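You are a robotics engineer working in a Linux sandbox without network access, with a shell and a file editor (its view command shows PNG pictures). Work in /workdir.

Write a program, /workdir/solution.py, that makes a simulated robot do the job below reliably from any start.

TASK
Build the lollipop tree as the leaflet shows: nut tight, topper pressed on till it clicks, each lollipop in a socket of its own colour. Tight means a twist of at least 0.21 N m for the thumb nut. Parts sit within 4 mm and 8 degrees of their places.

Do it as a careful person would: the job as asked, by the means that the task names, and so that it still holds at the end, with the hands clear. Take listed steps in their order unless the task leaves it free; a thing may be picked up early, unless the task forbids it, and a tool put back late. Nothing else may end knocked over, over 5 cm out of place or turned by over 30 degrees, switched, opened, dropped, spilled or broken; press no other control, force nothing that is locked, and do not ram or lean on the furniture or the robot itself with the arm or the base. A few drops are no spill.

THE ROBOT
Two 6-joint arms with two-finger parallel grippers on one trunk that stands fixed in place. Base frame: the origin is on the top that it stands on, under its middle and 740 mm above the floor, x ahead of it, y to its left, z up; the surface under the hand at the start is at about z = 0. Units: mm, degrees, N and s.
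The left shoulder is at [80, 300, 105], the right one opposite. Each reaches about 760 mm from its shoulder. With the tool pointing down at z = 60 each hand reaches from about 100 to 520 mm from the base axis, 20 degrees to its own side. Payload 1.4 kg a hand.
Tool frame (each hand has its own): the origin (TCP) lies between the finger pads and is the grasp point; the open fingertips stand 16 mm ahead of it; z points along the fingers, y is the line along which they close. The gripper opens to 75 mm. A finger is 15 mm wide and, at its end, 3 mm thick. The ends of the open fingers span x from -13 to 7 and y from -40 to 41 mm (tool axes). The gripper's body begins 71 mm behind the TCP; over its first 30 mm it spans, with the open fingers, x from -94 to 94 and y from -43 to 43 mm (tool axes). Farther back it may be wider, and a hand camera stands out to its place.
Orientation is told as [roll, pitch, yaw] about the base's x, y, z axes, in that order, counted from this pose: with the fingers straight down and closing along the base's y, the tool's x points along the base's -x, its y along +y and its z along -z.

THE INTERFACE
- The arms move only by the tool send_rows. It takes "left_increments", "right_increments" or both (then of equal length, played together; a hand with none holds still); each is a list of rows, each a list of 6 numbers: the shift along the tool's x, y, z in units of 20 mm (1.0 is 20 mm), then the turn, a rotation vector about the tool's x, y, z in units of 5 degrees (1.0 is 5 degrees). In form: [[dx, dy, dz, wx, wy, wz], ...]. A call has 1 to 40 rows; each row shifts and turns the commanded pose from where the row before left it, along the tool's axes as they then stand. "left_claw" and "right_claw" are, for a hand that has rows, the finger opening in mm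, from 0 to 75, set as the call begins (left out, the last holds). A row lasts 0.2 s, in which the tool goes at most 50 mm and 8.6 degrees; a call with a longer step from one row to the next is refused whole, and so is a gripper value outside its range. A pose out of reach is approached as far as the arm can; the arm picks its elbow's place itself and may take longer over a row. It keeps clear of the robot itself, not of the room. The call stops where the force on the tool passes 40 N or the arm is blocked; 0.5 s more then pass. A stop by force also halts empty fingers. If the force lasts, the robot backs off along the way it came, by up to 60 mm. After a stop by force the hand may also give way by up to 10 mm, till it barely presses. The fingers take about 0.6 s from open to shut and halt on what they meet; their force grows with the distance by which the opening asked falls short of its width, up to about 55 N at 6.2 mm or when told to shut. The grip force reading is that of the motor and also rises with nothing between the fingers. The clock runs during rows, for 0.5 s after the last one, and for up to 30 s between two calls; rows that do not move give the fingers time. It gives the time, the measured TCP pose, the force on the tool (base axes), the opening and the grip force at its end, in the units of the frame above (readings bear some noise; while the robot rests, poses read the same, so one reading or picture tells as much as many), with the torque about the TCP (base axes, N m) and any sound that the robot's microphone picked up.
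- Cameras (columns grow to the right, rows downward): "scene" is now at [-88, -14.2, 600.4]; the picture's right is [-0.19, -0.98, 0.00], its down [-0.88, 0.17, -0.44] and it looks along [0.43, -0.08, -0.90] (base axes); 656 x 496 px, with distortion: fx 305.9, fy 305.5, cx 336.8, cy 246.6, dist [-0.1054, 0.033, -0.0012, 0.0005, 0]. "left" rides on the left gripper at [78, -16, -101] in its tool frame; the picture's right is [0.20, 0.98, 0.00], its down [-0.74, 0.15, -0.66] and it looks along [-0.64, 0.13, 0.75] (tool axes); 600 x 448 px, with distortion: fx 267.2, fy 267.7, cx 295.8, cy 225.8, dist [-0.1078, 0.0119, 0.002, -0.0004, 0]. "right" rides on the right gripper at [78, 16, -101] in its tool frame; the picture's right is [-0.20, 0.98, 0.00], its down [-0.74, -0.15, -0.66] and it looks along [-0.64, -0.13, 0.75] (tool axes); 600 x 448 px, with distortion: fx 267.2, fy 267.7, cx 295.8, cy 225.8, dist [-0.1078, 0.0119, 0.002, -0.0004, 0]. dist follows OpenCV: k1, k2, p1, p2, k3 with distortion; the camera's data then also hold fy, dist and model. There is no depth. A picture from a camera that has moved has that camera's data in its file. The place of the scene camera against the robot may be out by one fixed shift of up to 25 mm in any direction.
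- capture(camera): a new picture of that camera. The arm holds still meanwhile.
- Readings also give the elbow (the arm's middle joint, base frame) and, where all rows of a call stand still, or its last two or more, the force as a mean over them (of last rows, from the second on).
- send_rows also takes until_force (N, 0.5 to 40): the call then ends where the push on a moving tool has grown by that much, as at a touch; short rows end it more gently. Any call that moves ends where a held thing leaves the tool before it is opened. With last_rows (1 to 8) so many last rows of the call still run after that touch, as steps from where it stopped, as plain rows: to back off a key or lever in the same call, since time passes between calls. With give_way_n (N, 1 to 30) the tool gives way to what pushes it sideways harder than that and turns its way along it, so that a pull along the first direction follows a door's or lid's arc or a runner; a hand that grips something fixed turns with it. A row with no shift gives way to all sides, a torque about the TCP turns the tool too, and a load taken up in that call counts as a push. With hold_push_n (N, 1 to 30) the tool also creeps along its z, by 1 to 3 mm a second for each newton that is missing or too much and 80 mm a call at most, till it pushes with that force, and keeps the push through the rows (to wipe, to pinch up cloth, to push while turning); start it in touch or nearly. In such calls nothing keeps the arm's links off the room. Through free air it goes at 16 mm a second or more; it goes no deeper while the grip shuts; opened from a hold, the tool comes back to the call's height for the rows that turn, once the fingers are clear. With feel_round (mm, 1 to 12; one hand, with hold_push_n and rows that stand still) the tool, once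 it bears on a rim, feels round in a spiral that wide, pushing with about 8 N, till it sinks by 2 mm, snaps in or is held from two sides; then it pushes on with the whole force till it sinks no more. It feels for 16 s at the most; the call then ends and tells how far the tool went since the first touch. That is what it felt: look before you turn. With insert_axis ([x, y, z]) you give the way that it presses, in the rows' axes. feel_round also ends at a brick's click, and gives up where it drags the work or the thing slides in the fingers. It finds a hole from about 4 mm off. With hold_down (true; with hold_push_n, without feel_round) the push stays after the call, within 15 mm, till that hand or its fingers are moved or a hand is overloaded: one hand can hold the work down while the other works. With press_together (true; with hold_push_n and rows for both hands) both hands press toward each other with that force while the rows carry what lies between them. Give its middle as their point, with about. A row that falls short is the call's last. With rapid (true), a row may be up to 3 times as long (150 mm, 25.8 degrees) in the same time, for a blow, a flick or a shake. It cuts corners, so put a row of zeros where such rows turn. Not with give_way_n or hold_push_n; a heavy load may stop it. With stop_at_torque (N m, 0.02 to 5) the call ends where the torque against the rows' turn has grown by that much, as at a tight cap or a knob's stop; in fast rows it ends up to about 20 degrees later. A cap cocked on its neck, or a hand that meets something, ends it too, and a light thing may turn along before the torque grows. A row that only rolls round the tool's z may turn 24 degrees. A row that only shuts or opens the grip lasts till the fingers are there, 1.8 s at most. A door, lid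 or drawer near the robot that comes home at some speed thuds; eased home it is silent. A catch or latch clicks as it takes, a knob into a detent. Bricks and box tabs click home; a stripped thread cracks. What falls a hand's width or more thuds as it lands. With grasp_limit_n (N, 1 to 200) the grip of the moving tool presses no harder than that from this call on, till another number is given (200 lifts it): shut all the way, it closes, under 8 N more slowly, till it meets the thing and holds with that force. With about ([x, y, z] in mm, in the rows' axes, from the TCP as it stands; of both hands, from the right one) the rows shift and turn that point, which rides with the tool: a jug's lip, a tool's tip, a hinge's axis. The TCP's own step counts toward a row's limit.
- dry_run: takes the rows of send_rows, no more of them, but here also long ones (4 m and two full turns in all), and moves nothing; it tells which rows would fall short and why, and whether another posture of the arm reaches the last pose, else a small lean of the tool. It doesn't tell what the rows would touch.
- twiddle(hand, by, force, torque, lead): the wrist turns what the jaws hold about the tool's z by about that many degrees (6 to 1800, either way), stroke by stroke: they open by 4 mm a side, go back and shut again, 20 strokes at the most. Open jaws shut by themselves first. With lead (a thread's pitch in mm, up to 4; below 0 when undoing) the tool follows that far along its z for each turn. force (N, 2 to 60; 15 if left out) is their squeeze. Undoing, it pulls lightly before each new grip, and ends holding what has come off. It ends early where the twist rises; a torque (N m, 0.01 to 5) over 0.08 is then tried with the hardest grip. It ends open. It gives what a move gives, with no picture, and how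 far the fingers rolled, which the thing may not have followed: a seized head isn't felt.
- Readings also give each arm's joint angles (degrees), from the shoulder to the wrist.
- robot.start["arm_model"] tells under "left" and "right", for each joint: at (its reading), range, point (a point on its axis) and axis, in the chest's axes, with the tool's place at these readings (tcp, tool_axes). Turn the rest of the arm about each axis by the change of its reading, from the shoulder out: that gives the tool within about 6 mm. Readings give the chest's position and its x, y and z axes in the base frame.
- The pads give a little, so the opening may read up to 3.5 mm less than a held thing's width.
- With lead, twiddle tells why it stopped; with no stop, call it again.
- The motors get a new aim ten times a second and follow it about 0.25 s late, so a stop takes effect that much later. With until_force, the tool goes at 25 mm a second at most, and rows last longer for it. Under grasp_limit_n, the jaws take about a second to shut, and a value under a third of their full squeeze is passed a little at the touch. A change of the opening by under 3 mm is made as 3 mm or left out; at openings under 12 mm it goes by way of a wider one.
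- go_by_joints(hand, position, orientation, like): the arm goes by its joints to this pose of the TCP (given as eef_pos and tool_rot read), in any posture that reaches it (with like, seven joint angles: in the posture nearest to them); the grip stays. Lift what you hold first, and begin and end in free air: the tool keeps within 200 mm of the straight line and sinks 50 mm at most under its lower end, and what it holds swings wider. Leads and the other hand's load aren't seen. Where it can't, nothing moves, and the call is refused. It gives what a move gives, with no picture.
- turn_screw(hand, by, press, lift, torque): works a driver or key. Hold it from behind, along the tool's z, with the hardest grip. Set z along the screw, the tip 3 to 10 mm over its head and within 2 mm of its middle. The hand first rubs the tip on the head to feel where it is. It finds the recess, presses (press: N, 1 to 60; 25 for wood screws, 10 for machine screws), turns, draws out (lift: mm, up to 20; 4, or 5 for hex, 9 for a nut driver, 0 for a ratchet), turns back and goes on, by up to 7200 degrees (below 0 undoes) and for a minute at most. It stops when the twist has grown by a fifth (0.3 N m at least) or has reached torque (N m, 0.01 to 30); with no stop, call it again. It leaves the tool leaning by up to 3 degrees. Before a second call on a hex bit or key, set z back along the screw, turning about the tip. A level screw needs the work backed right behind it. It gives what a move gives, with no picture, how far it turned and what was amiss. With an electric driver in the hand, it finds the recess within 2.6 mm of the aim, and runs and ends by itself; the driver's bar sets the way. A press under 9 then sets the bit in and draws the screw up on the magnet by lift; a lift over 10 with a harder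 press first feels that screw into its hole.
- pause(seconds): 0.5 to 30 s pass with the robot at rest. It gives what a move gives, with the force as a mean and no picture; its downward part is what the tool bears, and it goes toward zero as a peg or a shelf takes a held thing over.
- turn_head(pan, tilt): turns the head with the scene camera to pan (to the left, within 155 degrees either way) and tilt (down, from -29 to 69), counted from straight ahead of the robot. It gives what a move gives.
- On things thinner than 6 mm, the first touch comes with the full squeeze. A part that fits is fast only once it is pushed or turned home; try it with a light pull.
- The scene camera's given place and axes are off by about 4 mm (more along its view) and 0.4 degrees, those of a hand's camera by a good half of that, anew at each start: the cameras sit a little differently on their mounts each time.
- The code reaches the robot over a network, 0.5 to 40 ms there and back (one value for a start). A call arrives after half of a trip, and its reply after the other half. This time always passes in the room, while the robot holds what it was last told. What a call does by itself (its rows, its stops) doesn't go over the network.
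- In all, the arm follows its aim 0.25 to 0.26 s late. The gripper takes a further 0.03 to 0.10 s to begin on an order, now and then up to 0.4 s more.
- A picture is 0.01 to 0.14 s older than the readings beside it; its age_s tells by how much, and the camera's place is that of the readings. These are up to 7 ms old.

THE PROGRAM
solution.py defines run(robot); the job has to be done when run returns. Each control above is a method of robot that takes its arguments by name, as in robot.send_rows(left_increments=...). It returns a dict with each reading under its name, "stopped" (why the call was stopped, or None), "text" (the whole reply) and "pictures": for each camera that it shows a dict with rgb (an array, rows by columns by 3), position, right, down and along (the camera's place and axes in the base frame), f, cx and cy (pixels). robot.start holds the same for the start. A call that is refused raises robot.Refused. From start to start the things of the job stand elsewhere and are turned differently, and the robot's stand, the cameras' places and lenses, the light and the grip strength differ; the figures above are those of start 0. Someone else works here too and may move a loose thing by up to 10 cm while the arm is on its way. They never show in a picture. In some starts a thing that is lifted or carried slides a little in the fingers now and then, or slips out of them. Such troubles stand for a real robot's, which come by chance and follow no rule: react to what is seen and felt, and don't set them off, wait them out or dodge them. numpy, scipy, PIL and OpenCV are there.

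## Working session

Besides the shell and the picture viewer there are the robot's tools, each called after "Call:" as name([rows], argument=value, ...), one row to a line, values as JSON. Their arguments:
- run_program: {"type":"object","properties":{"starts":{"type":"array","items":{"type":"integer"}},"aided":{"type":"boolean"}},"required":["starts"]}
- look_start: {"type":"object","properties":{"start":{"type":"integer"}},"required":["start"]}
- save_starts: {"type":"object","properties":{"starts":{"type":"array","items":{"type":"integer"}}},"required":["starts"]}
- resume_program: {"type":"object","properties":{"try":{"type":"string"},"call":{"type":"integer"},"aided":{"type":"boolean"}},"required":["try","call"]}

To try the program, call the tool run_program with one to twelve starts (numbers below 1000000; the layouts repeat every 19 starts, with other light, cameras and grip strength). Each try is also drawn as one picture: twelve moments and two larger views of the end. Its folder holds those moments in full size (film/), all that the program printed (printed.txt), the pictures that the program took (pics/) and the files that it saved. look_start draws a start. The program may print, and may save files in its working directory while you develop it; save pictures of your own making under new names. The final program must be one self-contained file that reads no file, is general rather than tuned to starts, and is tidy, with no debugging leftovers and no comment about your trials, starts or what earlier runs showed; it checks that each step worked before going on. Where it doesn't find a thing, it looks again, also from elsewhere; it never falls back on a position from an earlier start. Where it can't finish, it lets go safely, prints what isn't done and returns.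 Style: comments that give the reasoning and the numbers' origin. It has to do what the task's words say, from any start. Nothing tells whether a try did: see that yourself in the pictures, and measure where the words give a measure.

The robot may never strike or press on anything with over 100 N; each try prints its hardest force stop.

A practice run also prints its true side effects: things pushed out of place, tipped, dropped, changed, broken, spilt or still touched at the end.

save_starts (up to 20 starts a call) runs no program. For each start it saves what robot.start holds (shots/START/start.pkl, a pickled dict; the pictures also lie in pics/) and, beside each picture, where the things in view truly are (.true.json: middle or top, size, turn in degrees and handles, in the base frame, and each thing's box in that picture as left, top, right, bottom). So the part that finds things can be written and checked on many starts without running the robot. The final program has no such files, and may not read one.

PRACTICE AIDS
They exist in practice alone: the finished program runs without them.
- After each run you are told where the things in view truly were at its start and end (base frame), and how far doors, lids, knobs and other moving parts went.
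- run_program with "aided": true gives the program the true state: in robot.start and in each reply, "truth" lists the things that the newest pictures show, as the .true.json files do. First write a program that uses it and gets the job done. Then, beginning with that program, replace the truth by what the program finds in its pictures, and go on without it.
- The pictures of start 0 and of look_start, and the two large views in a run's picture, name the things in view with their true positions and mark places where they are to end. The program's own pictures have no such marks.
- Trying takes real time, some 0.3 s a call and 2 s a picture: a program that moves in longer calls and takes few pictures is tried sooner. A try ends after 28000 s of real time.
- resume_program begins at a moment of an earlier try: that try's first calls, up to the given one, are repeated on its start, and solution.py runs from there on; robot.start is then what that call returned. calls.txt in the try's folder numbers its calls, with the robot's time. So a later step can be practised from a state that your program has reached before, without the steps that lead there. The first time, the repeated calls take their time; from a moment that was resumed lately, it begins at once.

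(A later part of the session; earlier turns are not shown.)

```bash
cd /workdir; cat src/65_finding.py
```

```text
# ----------------------------------------------------------------------------------------------
# Finding things
# ----------------------------------------------------------------------------------------------

CELL = 4.0
# Cells over all that the arms can reach, and somewhat more.
GRID = np.stack(np.meshgrid(np.arange(-200, 900, CELL), np.arange(-1000, 1000, CELL), [0.0], indexing="ij"), -1)[:, :, 0]

# How far a first guess may be out (see Fit), for a thing that rests on the table and for any other.
RESTING, LOOSE = (6, 6, 0.3, 0.2, 0.2, 6), (6, 6, 6, 6, 6, 6)


def table_colour(view):
    """The median colour of the table's wood in a view."""
    rgb = view.rgb[::6, ::6][view.free[::6, ::6] > 0]
    wood = rgb[(likeness(tint(rgb), "wood") > 0.5) & (rgb[:, 0] > 45)]
    return np.median(wood if len(wood) > 50 else rgb, 0)


def stands_out(rgb, tints, colour, table):
    """From 0 to 1, how much pixels look like this colour rather than like the table."""
    if colour == "white":  # twice the wood's blue in the same light, and a third more in a shadow
        return likeness(tints, colour) * np.clip(np.log((rgb[..., 2] + 6) / (table[2] + 6)) / 0.25 - 1, 0, 1)
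    if colour == "pine":  # yellower than the table by 0.2, and lighter
        yellower = np.clip((tints[1] - tint(table)[1]) / 0.1 - 0.4, 0, 1)
        return yellower * (tints[0] > 0.15) * (tints[1] < 0.75) * np.clip(rgb[..., 1] / table[1] * 3 - 2.2, 0, 1)
    return likeness(tints, colour)


def from_above(views, colours, z):
    """For each colour a map of the cells at this height: the share of the views that show it there."""
    points, weights = (GRID + Z * z).astype(np.float32), np.full(GRID.shape[:2], 0.02, np.float32)
    maps = np.zeros((len(colours),) + GRID.shape[:2], np.float32)
    for view in views:
        rays = points - view.eye.astype(np.float32)
        pixels = view.lens.pixels(rays @ view.pose[:3, :3].astype(np.float32))
        shown = sample(view.free, pixels, False) > 0
        weight = unit(rays[shown])[:, 2] ** 2  # a flat view is easily blocked
        rgb = sample(view.rgb, pixels[shown]).astype(np.float32)
        tints, table = tint(rgb), table_colour(view)
        weights[shown] += weight
        for colour, share in zip(colours, maps):
            share[shown] += weight * stands_out(rgb, tints, colour, table)
    return maps / weights


def stencil(half, radius, yaw=0.0, rim=12.0):
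    """A filter that answers 1 to a rounded rectangle with nothing of its colour in a rim round it."""
    n = int((norm(half) + radius + rim) / CELL) + 1
    cells = np.stack(np.meshgrid(*[np.arange(-n, n + 1) * CELL] * 2, [0.0], indexing="ij"), -1)[:, :, 0]
    out = Solid(turn(2, yaw), (*half, 1e4), radius, 0, None).distance(cells)
    inside, round_it = out < 0, (out > CELL) & (out < CELL + rim)
    return (inside / inside.sum() - round_it / round_it.sum()).astype(np.float32)


def best_place(shares, half, radius=0.0, yaws=(0,), rim=12.0, allowed=True):
    """The score and pose at which a map looks most like a rounded rectangle."""
    best = (-1.0, None)
    for yaw in yaws:
        scores = cv2.filter2D(shares, -1, stencil(half, radius, yaw, rim), borderType=cv2.BORDER_CONSTANT) * allowed
        cell = np.unravel_index(scores.argmax(), scores.shape)
        if scores[cell] > best[0]:
            best = (scores[cell], shift(GRID[cell]) @ turn(2, yaw))
    return best


def nearest_views(views, point, most=6):
    shown = [view for view in views if view.sees(point)]
    return sorted(shown, key=lambda view: -view.scale(point) * np.sqrt(max(unit(view.eye - point)[2], 0)))[:most]


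def turn_by_sockets(tier, views, most):
    """The tier turned about its axis, by so many degrees at most, till its sockets' colours match the pictures."""
    yaws = np.arange(-most, most, 2.0)
    scores = np.zeros(len(yaws))
    for socket, view in product(tier.solids[2:], views):
        middles = carry(tier.pose @ turn(2, yaws), [socket.pose[:3, 3]])[:, 0]
        scores += likeness(tint(view.colours(middles)), socket.colour)
    return tier.at(tier.pose @ turn(2, yaws[ndimage.gaussian_filter1d(scores, 2, mode="wrap").argmax()]))


def sphere_of_directions(n):
    k = np.arange(n) + 0.5
    z = 1 - 2 * k / n
    return heading(k * 137.508) * np.sqrt(1 - z * z)[:, None] + Z * z[:, None]


DIRECTIONS = sphere_of_directions(7000)  # 2.4 degrees apart: 3 mm at a stick's end


def stick_scores(thing, views, directions):
    """How well a white stick (or the topper's stem and foot) shows along each direction from the ball."""
    last = thing.solids[-1]
    along = np.linspace(26, length_of(thing) - 4, 8)
    scores = np.zeros(len(directions))
    for view in views:
        size = 2 * int((last.radius + 4) * view.scale(thing.place)) + 3
        blue = np.log(view.rgb[..., 2].astype(np.float32) + 6)
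        ridge = cv2.morphologyEx(blue, cv2.MORPH_TOPHAT, np.ones((size, size), np.uint8))
        white = np.clip(ridge / 0.5, 0, 1) * likeness(tint(view.rgb), "white") * view.free
        points = thing.place + directions[:, None] * along[:, None]
        # Seen end on, a stick would be no more than the ball's own band or glint.
        clear = norm(np.cross(points - thing.place, unit(thing.place - view.eye))) > thing.solids[0].skin + 2
        scores += (sample(white.astype(np.float32), view.pixels(points)) * clear).mean(1)
        if thing.kind == "lollipop":
            scores += 0.3 * likeness(tint(view.colours(thing.place + 20 * directions)), thing.colour)
    return scores / len(views)


def laid_flat(thing):
    """The pose in which a thing would rest on the table, with its place and heading as they are."""
    if thing.kind in RINGS and abs(thing.axis[2]) < 0.7:
        return shift([*thing.place[:2], width_of(thing) / 2]) @ turn(2, bearing(thing.axis)) @ turn(1, 90)
    if thing.kind not in STALKED:
        return shift(thing.place * [1, 1, 0]) @ turn(2, bearing(thing.pose[:3, 0]))
    # It lies on the band round its ball, which stands 0.5 mm proud, and on its other end.
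    last, height = thing.solids[-1], thing.solids[0].skin + 0.5
    dip = np.degrees(np.arcsin((height - last.radius - last.flare) / length_of(thing)))
    return shift([*thing.place[:2], height]) @ turn(2, bearing(thing.axis)) @ turn(1, 90 + dip)


def rests(thing):
    flat = laid_flat(thing)
    return abs(flat[2, 3] - thing.place[2]) < 4 and angle(flat[:3, 2], thing.axis) < 5


def surest(found):
    return max(found, key=lambda one: one[0])


def fit_stalked(thing, views, others):
    """How sure, and in what pose, the views show a lollipop or the topper whose ball's place is roughly known."""
    radius = thing.solids[0].skin
    low = thing.place[2] < radius + 7
    alone = Thing("ball", thing.solids[:1], shift([*thing.place[:2], radius + 0.5]) if low else thing.pose)
    fit = Fit(alone, views, (6, 6, 1 if low else 12, 1, 1, 1), (6, 2), others)
    if fit.quality < 0.2:
        return 0.0, fit.pose
    thing = thing.at(fit.pose)
    tip = thing.place[2] + DIRECTIONS[:, 2] * length_of(thing) - thing.solids[-1].extent[0] * (thing.place[2] < 40)
    possible = (tip > -4) & (tip < thing.place[2] + 40)  # not through the table, nor steeply up
    axis = DIRECTIONS[possible][(stick_scores(thing, views, DIRECTIONS[possible]) + 0.05 * (tip[possible] < 3)).argmax()]
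    # The white band halves the ball, and the half that was found may be either.
    fits = [refit(thing.at(frame(thing.place + axis * along * radius, axis, square_to(axis)[0])), views, others, (3.5, 1.5))
            for along in (0, -0.7, 0.7)]
    found = [(belief(thing, fit), fit.pose) for fit in fits]
    if thing.place[2] > 45 and surest(found)[0] < 0.6:  # on a white tier, only its band tells where the stalk is
        axis = DIRECTIONS[band_scores(thing, views, others, DIRECTIONS).argmax()]
        found += [fit_stalk(thing.at(frame(thing.place, way * axis, square_to(axis)[0])), views[:4], others) for way in (-1, 1)]
    return surest(found)


def fit_ring(thing, middle, views, others):
    """The same for a sleeve or the nut whose middle is roughly known: standing, or else lying or leaning any way."""
    def posed(axis):
        return thing.at(frame(middle - axis * HEIGHTS[thing.kind] / 2, axis, square_to(axis)[0]))

    def fit_from(axis, views):
        if middle[2] < max(25, HEIGHTS[thing.kind]) and axis[2] in (0, 1):
            return refit(thing.at(laid_flat(posed(axis))), views, others, (8, 3, 1.2))
        return refit(thing.at(Fit(posed(axis), views, (6, 6, 10, 20, 20, 20), (9, 5), others).pose), views, others, (3, 1.2))

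    def judged(fit):
        """Part of a red thing may pass for a sleeve; but that one would hang in the air."""
        balls = load_balls(thing.at(fit.pose))
        borne = rests(thing.at(fit.pose)) or Obstacles(others).gap(balls[None, :, :3], balls[:, 3])[0] < 4
        return belief(thing, fit) - 0.4 * (not borne), fit.pose

    upright = judged(fit_from(Z, views))
    if upright[0] > 0.7:
        return upright
    axes = [*heading(np.arange(0, 180, 30)), *unit(heading(np.arange(0, 360, 60)) + Z)]
    best = max([fit_from(axis, views[:3]) for axis in axes], key=lambda fit: fit.quality)
    sure, pose = judged(refit(thing.at(best.pose), views, others))
    return surest([upright, (sure - 0.15, pose)])  # with all that freedom, a shape fits something more easily


def band_scores(thing, views, others, directions):
    """From 0 to 1, how well the white band round the ball lies square to each direction."""
    radius, sums, total = thing.solids[0].skin, 0, 20.0
    for view in views:
        normals = DIRECTIONS[::6][DIRECTIONS[::6] @ unit(view.eye - thing.place) > 0.3]
        points = thing.place + radius * normals
        shown = view.sees(points) & ~hidden(points, view, others)
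        pale = 1 - likeness(tint(view.colours(points[shown])), thing.colour)
        band = np.clip((0.21 - np.abs(directions @ normals[shown].T)) / 0.1 + 0.5, 0, 1)  # it is 0.42 radii wide
        sums, total = sums + band @ pale, total + band.sum(1)
    return sums / total


def side_scores(thing, view, others, swings, width):
    """How well the stalk shows if it is swung about the line of sight by each of these angles, and at how many points.

    It is even along its length and has edges, of any kind, on both sides; they are read this far to
    either side. Its upper end may lie up to 2 mm beside the ball's middle, which isn't known better.
    """
    along = np.linspace(thing.solids[0].skin + 3, length_of(thing) - 1, 24)[:, None]
    distances = np.array([solid.distance(Z * along + 30 * X) for solid in thing.solids[1:]])
    radius, white = 30 - distances.min(0)[:, None], np.array([solid.colour == "white" for solid in thing.solids[1:]])[distances.argmin(0)]
    shown, sight = ~hidden(thing.place + thing.axis * along, view, others), unit(thing.place - view.eye)
    axes = Rotation.from_rotvec(sight * swings[:, None], degrees=True).apply(thing.axis)[:, None]
    across, beside = unit(np.cross(sight, axes)), np.arange(-2, 3.0)[:, None]
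    middles = thing.place + axes * along + across * (1 - along / length_of(thing)) * beside[..., None, None]
    sides = [np.clip(norm(np.log((view.colours(middles + side * across * (radius - width)) + 6)
                                 / (view.colours(middles + side * across * (radius + width)) + 6))) / 0.3, 0, 1)
             for side in (-1, 1)]
    rgb = view.colours(middles)
    even = 1 / (1 + (norm(np.diff(np.log(rgb + 6), axis=-2, prepend=np.log(rgb[..., :1, :] + 6))) / 0.3) ** 2)
    pale = np.clip(2 - np.hypot(tint(rgb)[0] - 0.08, tint(rgb)[1] - 0.14) / 0.25, 0, 1)  # the table tints it
    look = np.where(white, even * pale, likeness(tint(rgb), thing.colour))
    scores = ((np.minimum(*sides) + np.mean(sides, 0)) / 2 * look * shown * view.sees(middles)).sum(-1)
    return (scores - 0.3 * beside**2).max(0), (shown & view.sees(thing.place + thing.axis * along)).sum()


def fit_stalk(thing, views, others, grip=0 * Y):
    """How sure, and in what pose, the views show a lollipop or the topper whose ball is known to a few millimetres.

    On the tree a white stalk shows against white, lighter or darker. So the ball is placed by its
    colour, and the stalk is then swung about it till both its sides lie on edges. The band is too
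    coarse to measure by, but keeps the stalk off the edges of other things. What the views leave
    open stays as it was known; in a hand, the stalk hardly swings toward the line of the grip.
    """
    loose = 3 if len(views) > 1 else 1.5  # one view tells the ball's distance badly
    fit = Fit(Thing("ball", thing.solids[:1], thing.pose), views, (loose, loose, loose, 1, 1, 1), (6, 2.5, 1.2), others)
    thing, known, best_band = thing.at(shift(fit.pose[:3, 3] - thing.place) @ thing.pose), thing.axis, 0
    for step, n, width in ((2.0, 40, 1.2), (0.8, 12, 1.2), (0.2, 9, 0.6)):  # degrees, steps to either side, mm
        turns = step * (np.indices((2 * n + 1,) * 2).reshape(2, -1).T - n) @ np.array(square_to(thing.axis))
        directions, sides, points = Rotation.from_rotvec(turns, degrees=True).apply(thing.axis), 0, 0
        for view in views:
            flat = np.cross(unit(thing.place - view.eye), np.r_[[thing.axis], directions])
            swings = angle(flat[0], flat[1:]) * np.sign(directions @ flat[0])
            tried = np.linspace(swings.min(), swings.max(), 6 * n + 1)
            scores, count = side_scores(thing, view, others, tried, width)
            sides, points = sides + np.interp(swings, tried, ndimage.maximum_filter1d(scores, 3 if step > 1 else 1)), points + count
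        bands = band_scores(thing, views, others, directions)
        best_band = max(best_band, bands.max())
        evidence = sides + 60 * np.minimum(bands - best_band + 0.04, 0)  # counted in points of the stalk
        scores = (evidence - 0.8 * np.log1p((angle(directions, known) / 2) ** 2)
                  - np.log1p(((directions - known) @ grip / 0.04) ** 2))
        weights = np.maximum(scores - scores.max() + 0.5, 0) * (angle(directions, directions[scores.argmax()]) < 2)
        thing.pose = frame(thing.place, weights @ directions, thing.pose[:3, 0])
    return min(fit.quality / 0.7, 1.3 * evidence[scores.argmax()] / max(points, 12)), thing.pose


def refit(thing, views, others, reaches=(5, 2.5, 1.2)):
    """Fits a thing from near its pose, held to the table if it rests on that."""
    if not rests(thing):
        fit = Fit(thing, views, (4, 4, 2, 3, 3, 5), reaches, others)
        if not rests(thing.at(fit.pose)):
            return fit
        thing = thing.at(fit.pose)
    return Fit(thing.at(laid_flat(thing)), views, RESTING, reaches, others)


def belief(thing, fit):
    """From 0 to 1. A ball alone doesn't make a lollipop, nor a white disc a tier."""
    if fit.count.sum() < 12:
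        return 0.0
    if thing.kind in STALKED:
        # The white band takes a fifth of the ball's outline.
        return np.sqrt(min(1, fit.share[0] / 0.8) * fit.share[-1]) if len(fit.share) > 1 else 0.0
    if "tier" in thing.kind:
        return np.average(fit.share[2:], weights=fit.count[2:] + 1e-3)
    return fit.quality


def turn_by_hole(tier, views):
    """The large tier's sockets repeat every 90 degrees; the dark slot in its hub tells which turn is the true one."""
    spots = carry(tier.pose, heading(np.arange(0, 360, 90)) * 6.5 + HEIGHTS[tier.kind] * Z)  # the slot is 16 by 10
    light = sum(np.log(view.colours(spots) + 6).sum(1) * view.scale(tier.place) ** 2 for view in views if view.sees(spots).all())
    return tier.at(tier.pose @ turn(2, 90 * (tier.kind == "large tier" and np.sum(light * np.array([1, -1, 1, -1])) > 0)))


def spot_large(thing, views, known, allowed):
    """How well the base, a tier, a rack or the leaflet shows from above, and its pose there.

    A thing that has a pose is sought at that height, and turned about as it was.
    """
    was = np.eye(4) if thing.pose is None else shift(-thing.place * [1, 1, 0]) @ thing.pose
    solid = next(solid for solid in thing.solids if solid.colour)
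    for other in known:
        if other.kind in ("base", "large tier", "small tier", "rack"):
            allowed = allowed & (norm((GRID - other.place)[..., :2]) > 70)
    if thing.kind == "leaflet":
        # Its front edge is the line where white begins; further back its image spreads out.
        white = from_above(views, ["white"], 0)[0]
        rising = np.maximum(white - np.roll(ndimage.maximum_filter1d(white, 3, axis=0), 4, axis=0), 0)
        score, pose = best_place(rising, (6, solid.half[1]), yaws=range(-20, 21, 2), allowed=allowed)
        return score, pose @ shift((-5, 0, 0))
    shares = from_above(views, [thing.colour], was[2, 3] + 2 * solid.half[2])[0]
    yaws = range(0, 180, 6) if thing.kind == "rack" else [0]
    score, pose = best_place(shares, solid.half[:2], solid.radius, yaws, allowed=allowed)
    return score, pose @ was


def find_large(thing, views, known, allowed):
    """Looks for the base, a tier, a rack or the leaflet; gives it posed, or None."""
    score, pose = spot_large(thing, views, known, allowed)
    if score < 0.2:
        return None
    most, thing = 90 if thing.pose is None else 44, thing.at(pose)
    views = nearest_views(views, thing.place + 10 * Z, 8)
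    if "tier" in thing.kind:
        thing = turn_by_sockets(thing, views, most)
    fit = refit(thing, views, known, (8, 4, 2))
    if "tier" in thing.kind and belief(thing, fit) < 0.5:  # it may have fallen onto something
        tilts = [shift(12 * Z) @ mounted_about(thing.pose, np.r_[0, 0, 0, 14 * heading(a)]) for a in range(0, 360, 90)]
        fits = [Fit(turn_by_sockets(thing.at(pose), views, most), views, (12, 12, 12, 12, 12, 6), (14, 8, 4, 2), known) for pose in tilts]
        fit = max(fit, *fits, key=lambda one: belief(thing, one) + 0.1 * (one is fit))
    if belief(thing, fit) > 0.3:
        return thing.at(fit.pose)
    return thing if score > 0.3 else None  # before the cameras are calibrated, only the map agrees


def find_small(wanted, views, known, allowed):
    """Looks for lollipops, sleeves, the nut and the topper; gives those found, the surest first."""
    # Such a thing lies on the table, leans on a rack or stands in one, or has fallen onto a tier.
    heights = [13, 38, 60, 84] + [122, 145] * any(thing.kind == "small tier" and thing.place[2] > 50 for thing in known)
    colours = sorted({"yellow" if thing.colour == "brass" else thing.colour for thing in wanted})
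    leads = []
    for z in heights:
        for colour, shares in zip(colours, from_above(views, colours, z)):
            scores = cv2.filter2D(shares, -1, stencil((0, 0), 18 if colour == "pink" else 12.5, rim=8)) * allowed
            peaks = (scores > 0.22) & (scores == ndimage.maximum_filter(scores, 5))
            leads += [(score, colour, point + Z * z) for score, point in zip(scores[peaks], GRID[peaks])]
    found = []
    for score, colour, point in sorted(leads, key=lambda lead: -lead[0] - 0.15 * (lead[2][2] < 20)):
        others, near = known + [thing for _, thing in found], nearest_views(views, point)
        # Colour that known things of that colour account for is no lead.
        alike = [Thing("", solids, thing.pose) for thing in others
                 for solids in [[s for s in thing.solids if s.colour == colour or s.colour == "brass" == thing.colour]] if solids]
        rays = [point + unit(point - view.eye) * np.arange(-110, 111, 5.0)[:, None] for view in near]
        if not near or np.mean([any(thing.distance(ray).min() < 4 for thing in alike) for ray in rays]) > 0.6:
            continue
        guesses = []
        choice = {t.name: t for t in wanted if t.colour == colour or (t.colour, colour) == ("brass", "yellow")}
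        for thing in sorted(choice.values(), key=lambda thing: thing.kind in RINGS):
            if thing.kind in STALKED:
                guesses.append((*fit_stalked(thing.at(shift(point)), near, others), thing))
                if 0.15 < guesses[-1][0] < 0.6 and point[2] < 20:  # it may have rolled between the pictures
                    sure, pose = fit_stalked(thing.at(shift(point)), near[:1], others)
                    guesses += [(sure, pose, thing)] * int(sure > 0.75 and rests(thing.at(pose)))
            elif all(guess[0] < 0.8 for guess in guesses):
                guesses.append((*fit_ring(thing, point, near, others), thing))
        guesses = [(sure, thing.at(pose)) for sure, pose, thing in guesses if sure > 0.45 and all(
            other.distance(middle_of(thing.at(pose))) > 3 for other in others if other.kind != "rack")]
        if guesses:
            found.append(surest(guesses))
    return sorted(found, key=lambda guess: -guess[0])
```

```bash
cd /workdir; cat src/68_calibration.py src/70_workplace.py
```

```text
# ----------------------------------------------------------------------------------------------
# Finding the robot's own errors
# ----------------------------------------------------------------------------------------------

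def ray_misses(first, second, a, b):
    """For rays a and b from the camera poses first and second, two angles: by which they fail to
    meet, and by which they fail to meet on the table."""
    a, b = np.einsum("...ij,...j->...i", first[..., :3, :3], a), np.einsum("...ij,...j->...i", second[..., :3, :3], b)
    apart, normal = first[..., :3, 3] - second[..., :3, 3], np.cross(a, b)
    skew = np.sum(normal * apart, 1) / np.hypot(norm(np.cross(a, apart)), norm(np.cross(b, apart)))
    grounded = unit(apart - a * first[..., 2, 3:] / np.minimum(a[:, 2:], -0.05))
    return skew, np.sum(np.cross(b, grounded) * unit(normal), 1) / 2


def common_features(views):
    """Spots of wood grain and print that two views share: rows of both views' numbers, a weight and two rays."""
    sift, found = cv2.SIFT_create(900, contrastThreshold=0.012, enable_precise_upscale=True), []
    for view in views:
        spots, looks = sift.detectAndCompute(cv2.cvtColor(view.rgb, cv2.COLOR_RGB2GRAY), view.free)
        if len(spots) < 2:
            raise Trouble("a camera shows nothing")
        found.append((view.lens.rays([spot.pt for spot in spots]), np.sqrt(looks / looks.sum(1, keepdims=True))))
    rows = []
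    for i, j in combinations(range(len(views)), 2):
        unlike = 1 - found[i][1] @ found[j][1].T
        best = unlike.argmin(1)
        two_best = np.partition(unlike, 1, axis=1)
        a, b = found[i][0], found[j][0][best]
        # A match has to stand out from the next best, and agree with the readings within 7 degrees.
        good = (two_best[:, 0] < 0.6 * two_best[:, 1]) & (np.abs(ray_misses(views[i].pose, views[j].pose, a, b)[0]) < 0.12)
        a, b = a[good], b[good]
        if len(a) < 12:
            continue
        _, fitting = cv2.findEssentialMat(a[:, :2] / a[:, 2:], b[:, :2] / b[:, 2:], np.eye(3), cv2.RANSAC, 0.99, 0.004, 60)
        n = 0 if fitting is None else np.count_nonzero(fitting)
        if n >= 12:  # no pair of views counts for more than 25 spots: they share its cameras' errors
            keep = np.flatnonzero(fitting)[::1 + n // 60]
            rows.append(np.c_[np.tile([i, j, min(1, np.sqrt(25 / len(keep)))], (len(a), 1)), a, b][keep])
    if not rows:
        raise Trouble("the pictures have nothing in common")
    return np.concatenate(rows)


class Calibration:
    """The errors of both arms and of the three cameras, as a set of views tells them."""

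    # How large they may be, by the robot's description. For each arm: the joints' zeros (degrees),
    # its camera's place (mm) and turn (degrees), its foot's place and lean; then the head's camera.
    SPREAD = np.array(([2.5] * 6 + [2.5] * 3 + [0.3] * 3 + [8, 8, 3, 0.3, 0.6]) * 2 + [15] * 3 + [0.4] * 3)

    def __init__(self, arms, head, views):
        self.arms, self.head, self.views = arms, head, list(views)
        self.x, self.features = np.zeros(len(self.SPREAD)), common_features(views)

    def cameras(self, x):
        """The poses of all views under these errors, which the arms and the head keep."""
        errors, given = x * self.SPREAD, np.array([view.given for view in self.views])
        self.head.mount = errors[-6:]
        poses = mounted(given, self.head.mount)
        for arm, own in zip(self.arms, np.split(errors[:-6], 2)):
            arm.correct(own)
            mine = [view.owner is arm for view in self.views]
            q = np.array([view.q for view in self.views if view.owner is arm])
            poses[mine] = arm.stand @ forward(q + arm.zeros, arm.side) @ mounted(given[mine], arm.mount)
        return poses

    def spot_misses(self, cameras):
        """Two rays to one spot have to meet, and those to wood grain have to meet at z = 0 (px)."""
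        first, second = cameras[self.features[:, :2].T.astype(int)]
        misses = ray_misses(first, second, self.features[:, 3:6], self.features[:, 6:])
        return np.concatenate(misses) * self.views[0].lens.focus[0]

    def spot_weights(self, tolerance):
        skew, height = np.split(self.spot_misses(self.cameras(self.x)) / tolerance, 2)
        trust = self.features[:, 2] / np.sqrt(1 + skew**2) / tolerance
        return np.r_[trust, trust / (1 + height**2) * (tolerance < 3)]

    def apply(self):
        self.cameras(self.x)
        for arm in self.arms:
            arm.doubt = 0.0
        for view in self.views:
            view.correct()

    def by_spots(self):
        """A first answer, which needs no knowledge of the things; tells how far rays still miss (px)."""
        for tolerance in (20, 10, 5, 2.5, 1.5, 1, 1, 0.7, 0.7):  # px; false matches fade out as it shrinks
            weights = self.spot_weights(tolerance)
            self.x, _ = least_squares(lambda x: np.r_[weights * self.spot_misses(self.cameras(x)), x], self.x, 1)
        self.apply()
        return np.median(np.abs(self.spot_misses(self.cameras(self.x))[:len(self.features)]))

    def by_things(self, things, reaches):
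        """Moves the errors and the things together till all outlines meet; tells how far they miss (px)."""
        n = len(self.x)
        for reach in reaches:
            seen = [(k, i, Edges(thing, view, reach, ())) for k, thing in enumerate(things)
                    for i, view in enumerate(self.views) if view.sees(thing.place) and view.scale(thing.place) > 0.38]
            rows = np.concatenate([
                np.c_[np.tile([k, i, reach * e.view.scale(things[k].place)], (len(e.points), 1)),
                      e.strength * min(1, 4 / np.sqrt(e.strength.sum())), e.points, e.pixels, e.normal][e.strength > 0.2]
                for k, i, e in seen if e.strength.sum() > 5])
            which, where = rows[:, :2].T.astype(int)
            wide, weight, points, pixels, normals = rows[:, 2], rows[:, 3], rows[:, 4:7], rows[:, 7:9], rows[:, 9:]
            lenses = {view.owner: view.lens for view in self.views}
            shown_by = [np.array([view.owner is owner for view in self.views])[where] for owner in lenses]
            free = np.array([(30, 30, 0.1, 0.1, 0.1, 30) if rests(thing) else [30] * 6 for thing in things])
            starts = [laid_flat(thing) if rests(thing) else thing.pose for thing in things]

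            def posed(y):
                return np.array([mounted_about(pose, step) for pose, step in zip(starts, y * free)])

            def misses(cameras, poses):
                local, found = carry((inverse(cameras)[:, None] @ poses)[where, which], points[:, None])[:, 0], pixels.copy()
                for lens, mine in zip(lenses.values(), shown_by):
                    found[mine] = lens.pixels(local[mine])
                return np.r_[np.sum((found - pixels) * normals, 1), self.spot_misses(cameras)]

            y = np.zeros((len(things), 6))
            for narrowing in (0.6, 0.3):
                cameras, poses, tolerance = self.cameras(self.x), posed(y), np.maximum(0.5, wide * narrowing)
                r = misses(cameras, poses)
                trust = np.r_[weight / np.hypot(tolerance, r[:len(rows)]), self.spot_weights(max(0.7, reach / 3))]
                J = np.zeros((len(r), n + y.size), np.float32)
                for j in range(n):
                    J[:, j] = (misses(self.cameras(self.x + 1e-3 * np.eye(n)[j]), poses) - r) / 1e-3 * trust
                for j in range(6):  # a point hangs on one thing alone, so all things can be nudged at once
                    slope = (misses(cameras, posed(y + 1e-4 * np.eye(6)[j])) - r) / 1e-4 * trust
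                    J[np.arange(len(rows)), n + 6 * which + j] = slope[:len(rows)]
                J = csr_matrix(J).astype(float)
                change = np.linalg.solve((J.T @ J).toarray() + np.eye(n + y.size), J.T @ (trust * r) + np.r_[self.x, y.ravel()])
                self.x, y = self.x - change[:n], y - change[n:].reshape(-1, 6)
            for thing, pose in zip(things, posed(y)):
                thing.pose = pose
            self.apply()
        return np.median(np.abs(misses(self.cameras(self.x), posed(y))[:len(rows)]))


# ----------------------------------------------------------------------------------------------
# The workplace
# ----------------------------------------------------------------------------------------------

TABLE_HALF = np.array([417, 620])
PARKED = np.array([0, -25, 75, 65, 0, 0.0])  # folded back, with the hand half a metre up


def kit():
    """The loose parts that the leaflet lists."""
    colours = ("red", "yellow") * 4 + ("green", "purple", "orange") * 2
    return [tier("large tier"), tier("small tier"), sleeve("short sleeve"), sleeve("long sleeve"), nut(), topper(),
            *map(lollipop, colours)]


def slab(height):
    return Thing("slab", [block(np.eye(4), (4000, 4000, 2 * height))], np.eye(4))


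class Workplace:
    """What is known of the table and of all that is on it."""

    def __init__(self, robot):
        self.arms = [Arm(robot, name) for name in ("left", "right")]
        self.head, self.rng = Head(robot), np.random.default_rng(0)
        self.room, self.things = [], []  # what can't move; what lies loose
        self.tree = []  # the base and the parts that are on it

    def known(self, without=()):
        return [thing for thing in self.room + self.things + self.tree if thing not in without]

    def space(self, arm, more=()):
        """An arm's room as things stand, with its load and the other arm."""
        others = [other.as_thing() for other in self.arms if other is not arm]
        return Space(arm, self.known() + list(more) + others, load=arm.load)

    def travel(self, arm, q):
        """Takes an arm to a posture, over the height of any lying thing that may have been moved."""
        if spare(q, 0.1) < -2:
            raise Trouble("a place is out of the arm's reach")
        arm.way_back = None
        ends = arm.balls(np.array([arm.q, q]), Space(arm, [], load=arm.load).hand)
        lowest = (ends[0][..., 2] - ends[1]).min()
        self.space(arm, [slab(min(35, lowest - 2))] if lowest > 5 else []).go(q)

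    def park(self, but=None):
        """Folds the arms back. One that shuts the other in goes first."""
        for arm, other in self.arms, self.arms[::-1]:
            if arm is not but and np.abs(arm.q - PARKED).max() > 5:
                try:
                    self.travel(arm, PARKED)
                except NoWay:
                    self.travel(other, PARKED)
                    self.travel(arm, PARKED)

    def on_table(self, points, margin=0):
        """Whether points lie on the table, and not under or behind the leaflet."""
        inside = (np.abs(carry(inverse(self.table), points)[..., :2]) < TABLE_HALF - margin).all(-1)
        for thing in self.things:
            if thing.kind == "leaflet":
                local = carry(inverse(thing.pose), points)
                inside &= (local[..., 0] < -8 - margin) | (np.abs(local[..., 1]) > thing.solids[0].half[1] + margin)
        return inside

    def find_furniture(self, views, margin):
        """The table with the walls at its far and left edges, the base and the leaflet."""
        self.things, self.tree = [], [find_large(base(), views, [], norm(GRID - 300 * X) < 400)]
        if not self.tree[0]:
            raise Trouble("the base isn't in sight")
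        # The base stands near the table's middle; that tells this table from its neighbour.
        _, self.table = best_place(from_above(views, ["wood"], 0)[0], TABLE_HALF, yaws=range(-4, 5), rim=40,
                                   allowed=norm(GRID - self.tree[0].place) < 50)
        walls = [block(shift((TABLE_HALF[0] + 500 - margin, 0, 0)), (1000, 4000, 4000)),
                 block(shift((0, TABLE_HALF[1] + 500 - margin, 0)), (4000, 1000, 4000)),
                 block(shift((0, -TABLE_HALF[1] - 650 + margin, 0)), (4000, 1000, 700))]  # the next table's things
        self.room = trunk([arm.foot for arm in self.arms], 12) + [Thing("wall", [wall], self.table) for wall in walls]
        found = find_large(leaflet(), views, self.room, self.on_table(GRID) & (GRID[..., 0] > self.tree[0].place[0] + 80))
        if not found:
            raise Trouble("the leaflet isn't in sight")
        self.things.append(found)

    def missing(self):
        """The parts of the kit whose place isn't known."""
        parts = kit()
        for thing in self.things + self.tree + [arm.load for arm in self.arms if arm.load]:
            parts = [part for part in parts if part is not next((p for p in parts if p.name == thing.name), None)]
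        return parts

    def find_parts(self, views, allowed=True):
        """Adds those of the missing things that these views show."""
        allowed = allowed & self.on_table(GRID)
        racks = [thing for thing in map(rack, (192, 144)) if all(thing.name != other.name for other in self.things)]
        for thing in [part for part in self.missing() if "tier" in part.kind]:
            found = find_large(thing, views, self.known(), allowed)
            self.things += [turn_by_hole(found, nearest_views(views, found.place, 4))] if found else []
        # Either rack may pass for the other, so the better match goes first.
        for thing in sorted(racks, key=lambda thing: -spot_large(thing, views, self.known(), allowed)[0]):
            found = find_large(thing, views, self.known(), allowed)
            self.things += [found] if found else []
        small = [part for part in self.missing() if "tier" not in part.kind]
        for _, thing in find_small(small, views, self.known(), allowed) if small else []:
            if any(part.name == thing.name for part in self.missing()):
                self.things.append(thing)

    def overview(self, arm, most, more):
        """Hand camera views of an arm's side of the table, from postures that differ in every joint."""
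        views, cells = [snap(arm)], GRID[::10, ::10] + 10 * Z
        cells = cells[self.on_table(cells) & (cells[..., 0] > 0)]
        q = self.rng.uniform([-110, -30, 40, 30, -45, -110], [110, 60, 130, 82, 45, 110], (12000, 6))
        cameras = arm.tool(q) @ views[0].mount
        good = np.flatnonzero((spare(q) > 5) & (cameras[:, 2, 2] < -0.65) & (cameras[:, 2, 3] < 400))
        good = good[self.space(arm, more).gap(q[good]) > 15][:700]
        q, cameras = q[good], cameras[good]
        local = carry(inverse(cameras), cells)
        # A cell counts where it is in the picture, near enough and seen from more than 36 degrees up.
        shown = (sample(views[0].free, views[0].lens.pixels(local), False) * np.clip((650 - norm(local)) / 250, 0, 1)
                 * (norm(local) < 1.7 * cameras[:, 2, 3:]))
        own_side, count, chosen = 1 / (1 + np.exp(-arm.side * cells[:, 1] / 80)), np.zeros(len(cells)), []
        while len(chosen) < min(most, len(q)):
            gain = shown @ (own_side * (0.6**count + 0.02)) + 1e-6
            if chosen:
                gain *= np.minimum(1, norm((q[:, None] - q[chosen]) / [75, 45, 45, 38, 45, 105]).min(1))
            chosen.append(gain.argmax())
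            count += shown[chosen[-1]]
        while chosen:
            k = chosen.pop(np.argmin(norm(q[chosen] - arm.q)))
            try:
                self.space(arm, more).go(q[k])
                views.append(snap(arm))
            except Trouble:
                continue
        self.space(arm, more).go(PARKED)
        return views

    def viewpoints(self, arm, points, distances, elevations, more=()):
        """Postures in which an arm's camera has all these points in its picture, with the camera's place at each."""
        n, view = 50000, arm.last_view
        up = np.radians(self.rng.uniform(*elevations, n))[:, None]
        ahead = heading(self.rng.uniform(0, 360, n)) * np.cos(up) - Z * np.sin(up)
        eyes = np.mean(points, 0) - ahead * self.rng.uniform(*distances, (n, 1))
        cameras = frame(eyes, ahead + self.rng.normal(size=(n, 3)) * 0.3, self.rng.normal(size=(n, 3)))
        q = arm.joints(cameras @ inverse(view.mount))
        free = cv2.erode(unhidden(view.lens, view.mount, arm.opening, 3), np.ones((41, 41)), borderValue=0)
        good = (spare(q) > 4) & sample(free, view.lens.pixels(carry(inverse(cameras), points)), False).all(1)
        q, eyes = q[good][:500], eyes[good][:500]
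        clear = self.space(arm, [slab(35), *more]).gap(q) > 14
        return q[clear], eyes[clear]

    def look_at(self, point, n, distances=(150, 220), elevations=(35, 85), arms=None):
        """Up to n close views of a point from each arm that can get them, from different sides."""
        views, tried = [], []
        for arm in arms or self.arms:
            self.park(but=arm)
            q, eyes = self.viewpoints(arm, [point], distances, elevations)
            for _ in range(min(n, len(q))):
                apart = np.min([angle(eyes - point, eye - point) for eye in tried] + [np.full(len(q), 50)], 0)
                best = (apart - norm((q - arm.q) * LEVERS) / 60).argmax()
                tried.append(eyes[best])
                try:
                    self.travel(arm, q[best])
                    views.append(snap(arm))
                except Trouble:
                    continue
        return views

    def survey(self):
        """Looks over the table, calibrates the arms and cameras by what they see, and finds all things."""
        self.head.mount = np.zeros(6)
        for arm in self.arms:  # straight up and back from where they wait, which is clear of everything
            arm.forget()
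            arm.sweep([arm.q - [0, 25, 0, 0, 0, 0], np.r_[arm.q[0], PARKED[1:]]])
        views = [self.head.look(pan) for pan in (40, -40, 0)]
        # The head's camera may be out by 25 mm. Till the things are known, the arms keep above a
        # lollipop that stands in its rack, and wide of the post and the leaflet.
        self.find_furniture(views, 25)
        unknown = [slab(100), Thing("post", [rod(0 * Z, 160 * Z, 50)], self.tree[0].pose),
                   Thing("leaflet", [block(turn(1, 22) @ shift((80, 0, 160)), (210, 490, 330))], self.things[0].pose)]
        for arm in self.arms:
            views += self.overview(arm, 12, unknown)
        self.calibration = Calibration(self.arms, self.head, views)
        self.calibration.by_spots()
        for reaches in ((8, 5, 3, 2), (3, 1.5)):
            self.find_furniture(views, 5)
            self.find_parts(views)
            miss = self.calibration.by_things([t for t in self.tree + self.things if t.kind not in ("leaflet", "rack")], reaches)
        if miss > 1:
            raise Trouble("the cameras' pictures don't agree with one another")

    def gone(self, thing, views):
        """Whether these views have a clear sight of a thing's place, and it isn't there."""
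        views = [view for view in nearest_views(views, middle_of(thing), 4) if view.scale(thing.place) > 0.45]
        fit = refit(thing, views, self.known([thing]), (4, 2))
        return fit.count.sum() >= 25 and max(belief(thing, fit), fit.quality * ("tier" not in thing.kind)) < 0.2

    def update(self, views):
        """Takes things that have gone off the map, and enters those that the views show."""
        if views:
            self.things = [thing for thing in self.things if thing.kind == "leaflet" or not self.gone(thing, views)]
            self.find_parts(views, np.any([view.sees(GRID) for view in views], 0))

    def search(self, near=None):
        """Looks for the missing things: round a point, then on the tree, then over the whole table."""
        if near is not None:
            views = []
            for arm in sorted(self.arms, key=lambda arm: norm(arm.foot - near)):
                views += self.look_at(near, 3, (240, 330), (50, 85), [arm]) if len(views) < 3 else []
            self.update(views)
        if self.missing() and len(self.tree) > 2:  # it may have fallen onto a tier
            self.update(self.look_at(self.tree[0].place + 90 * Z, 3, (220, 290), (30, 70)))
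        if self.missing():
            self.park()
            views = [self.head.look(pan) for pan in (40, -40, 0)]
            for arm in self.arms:
                views += self.overview(arm, 7, [slab(100)])
            self.update(views)
```

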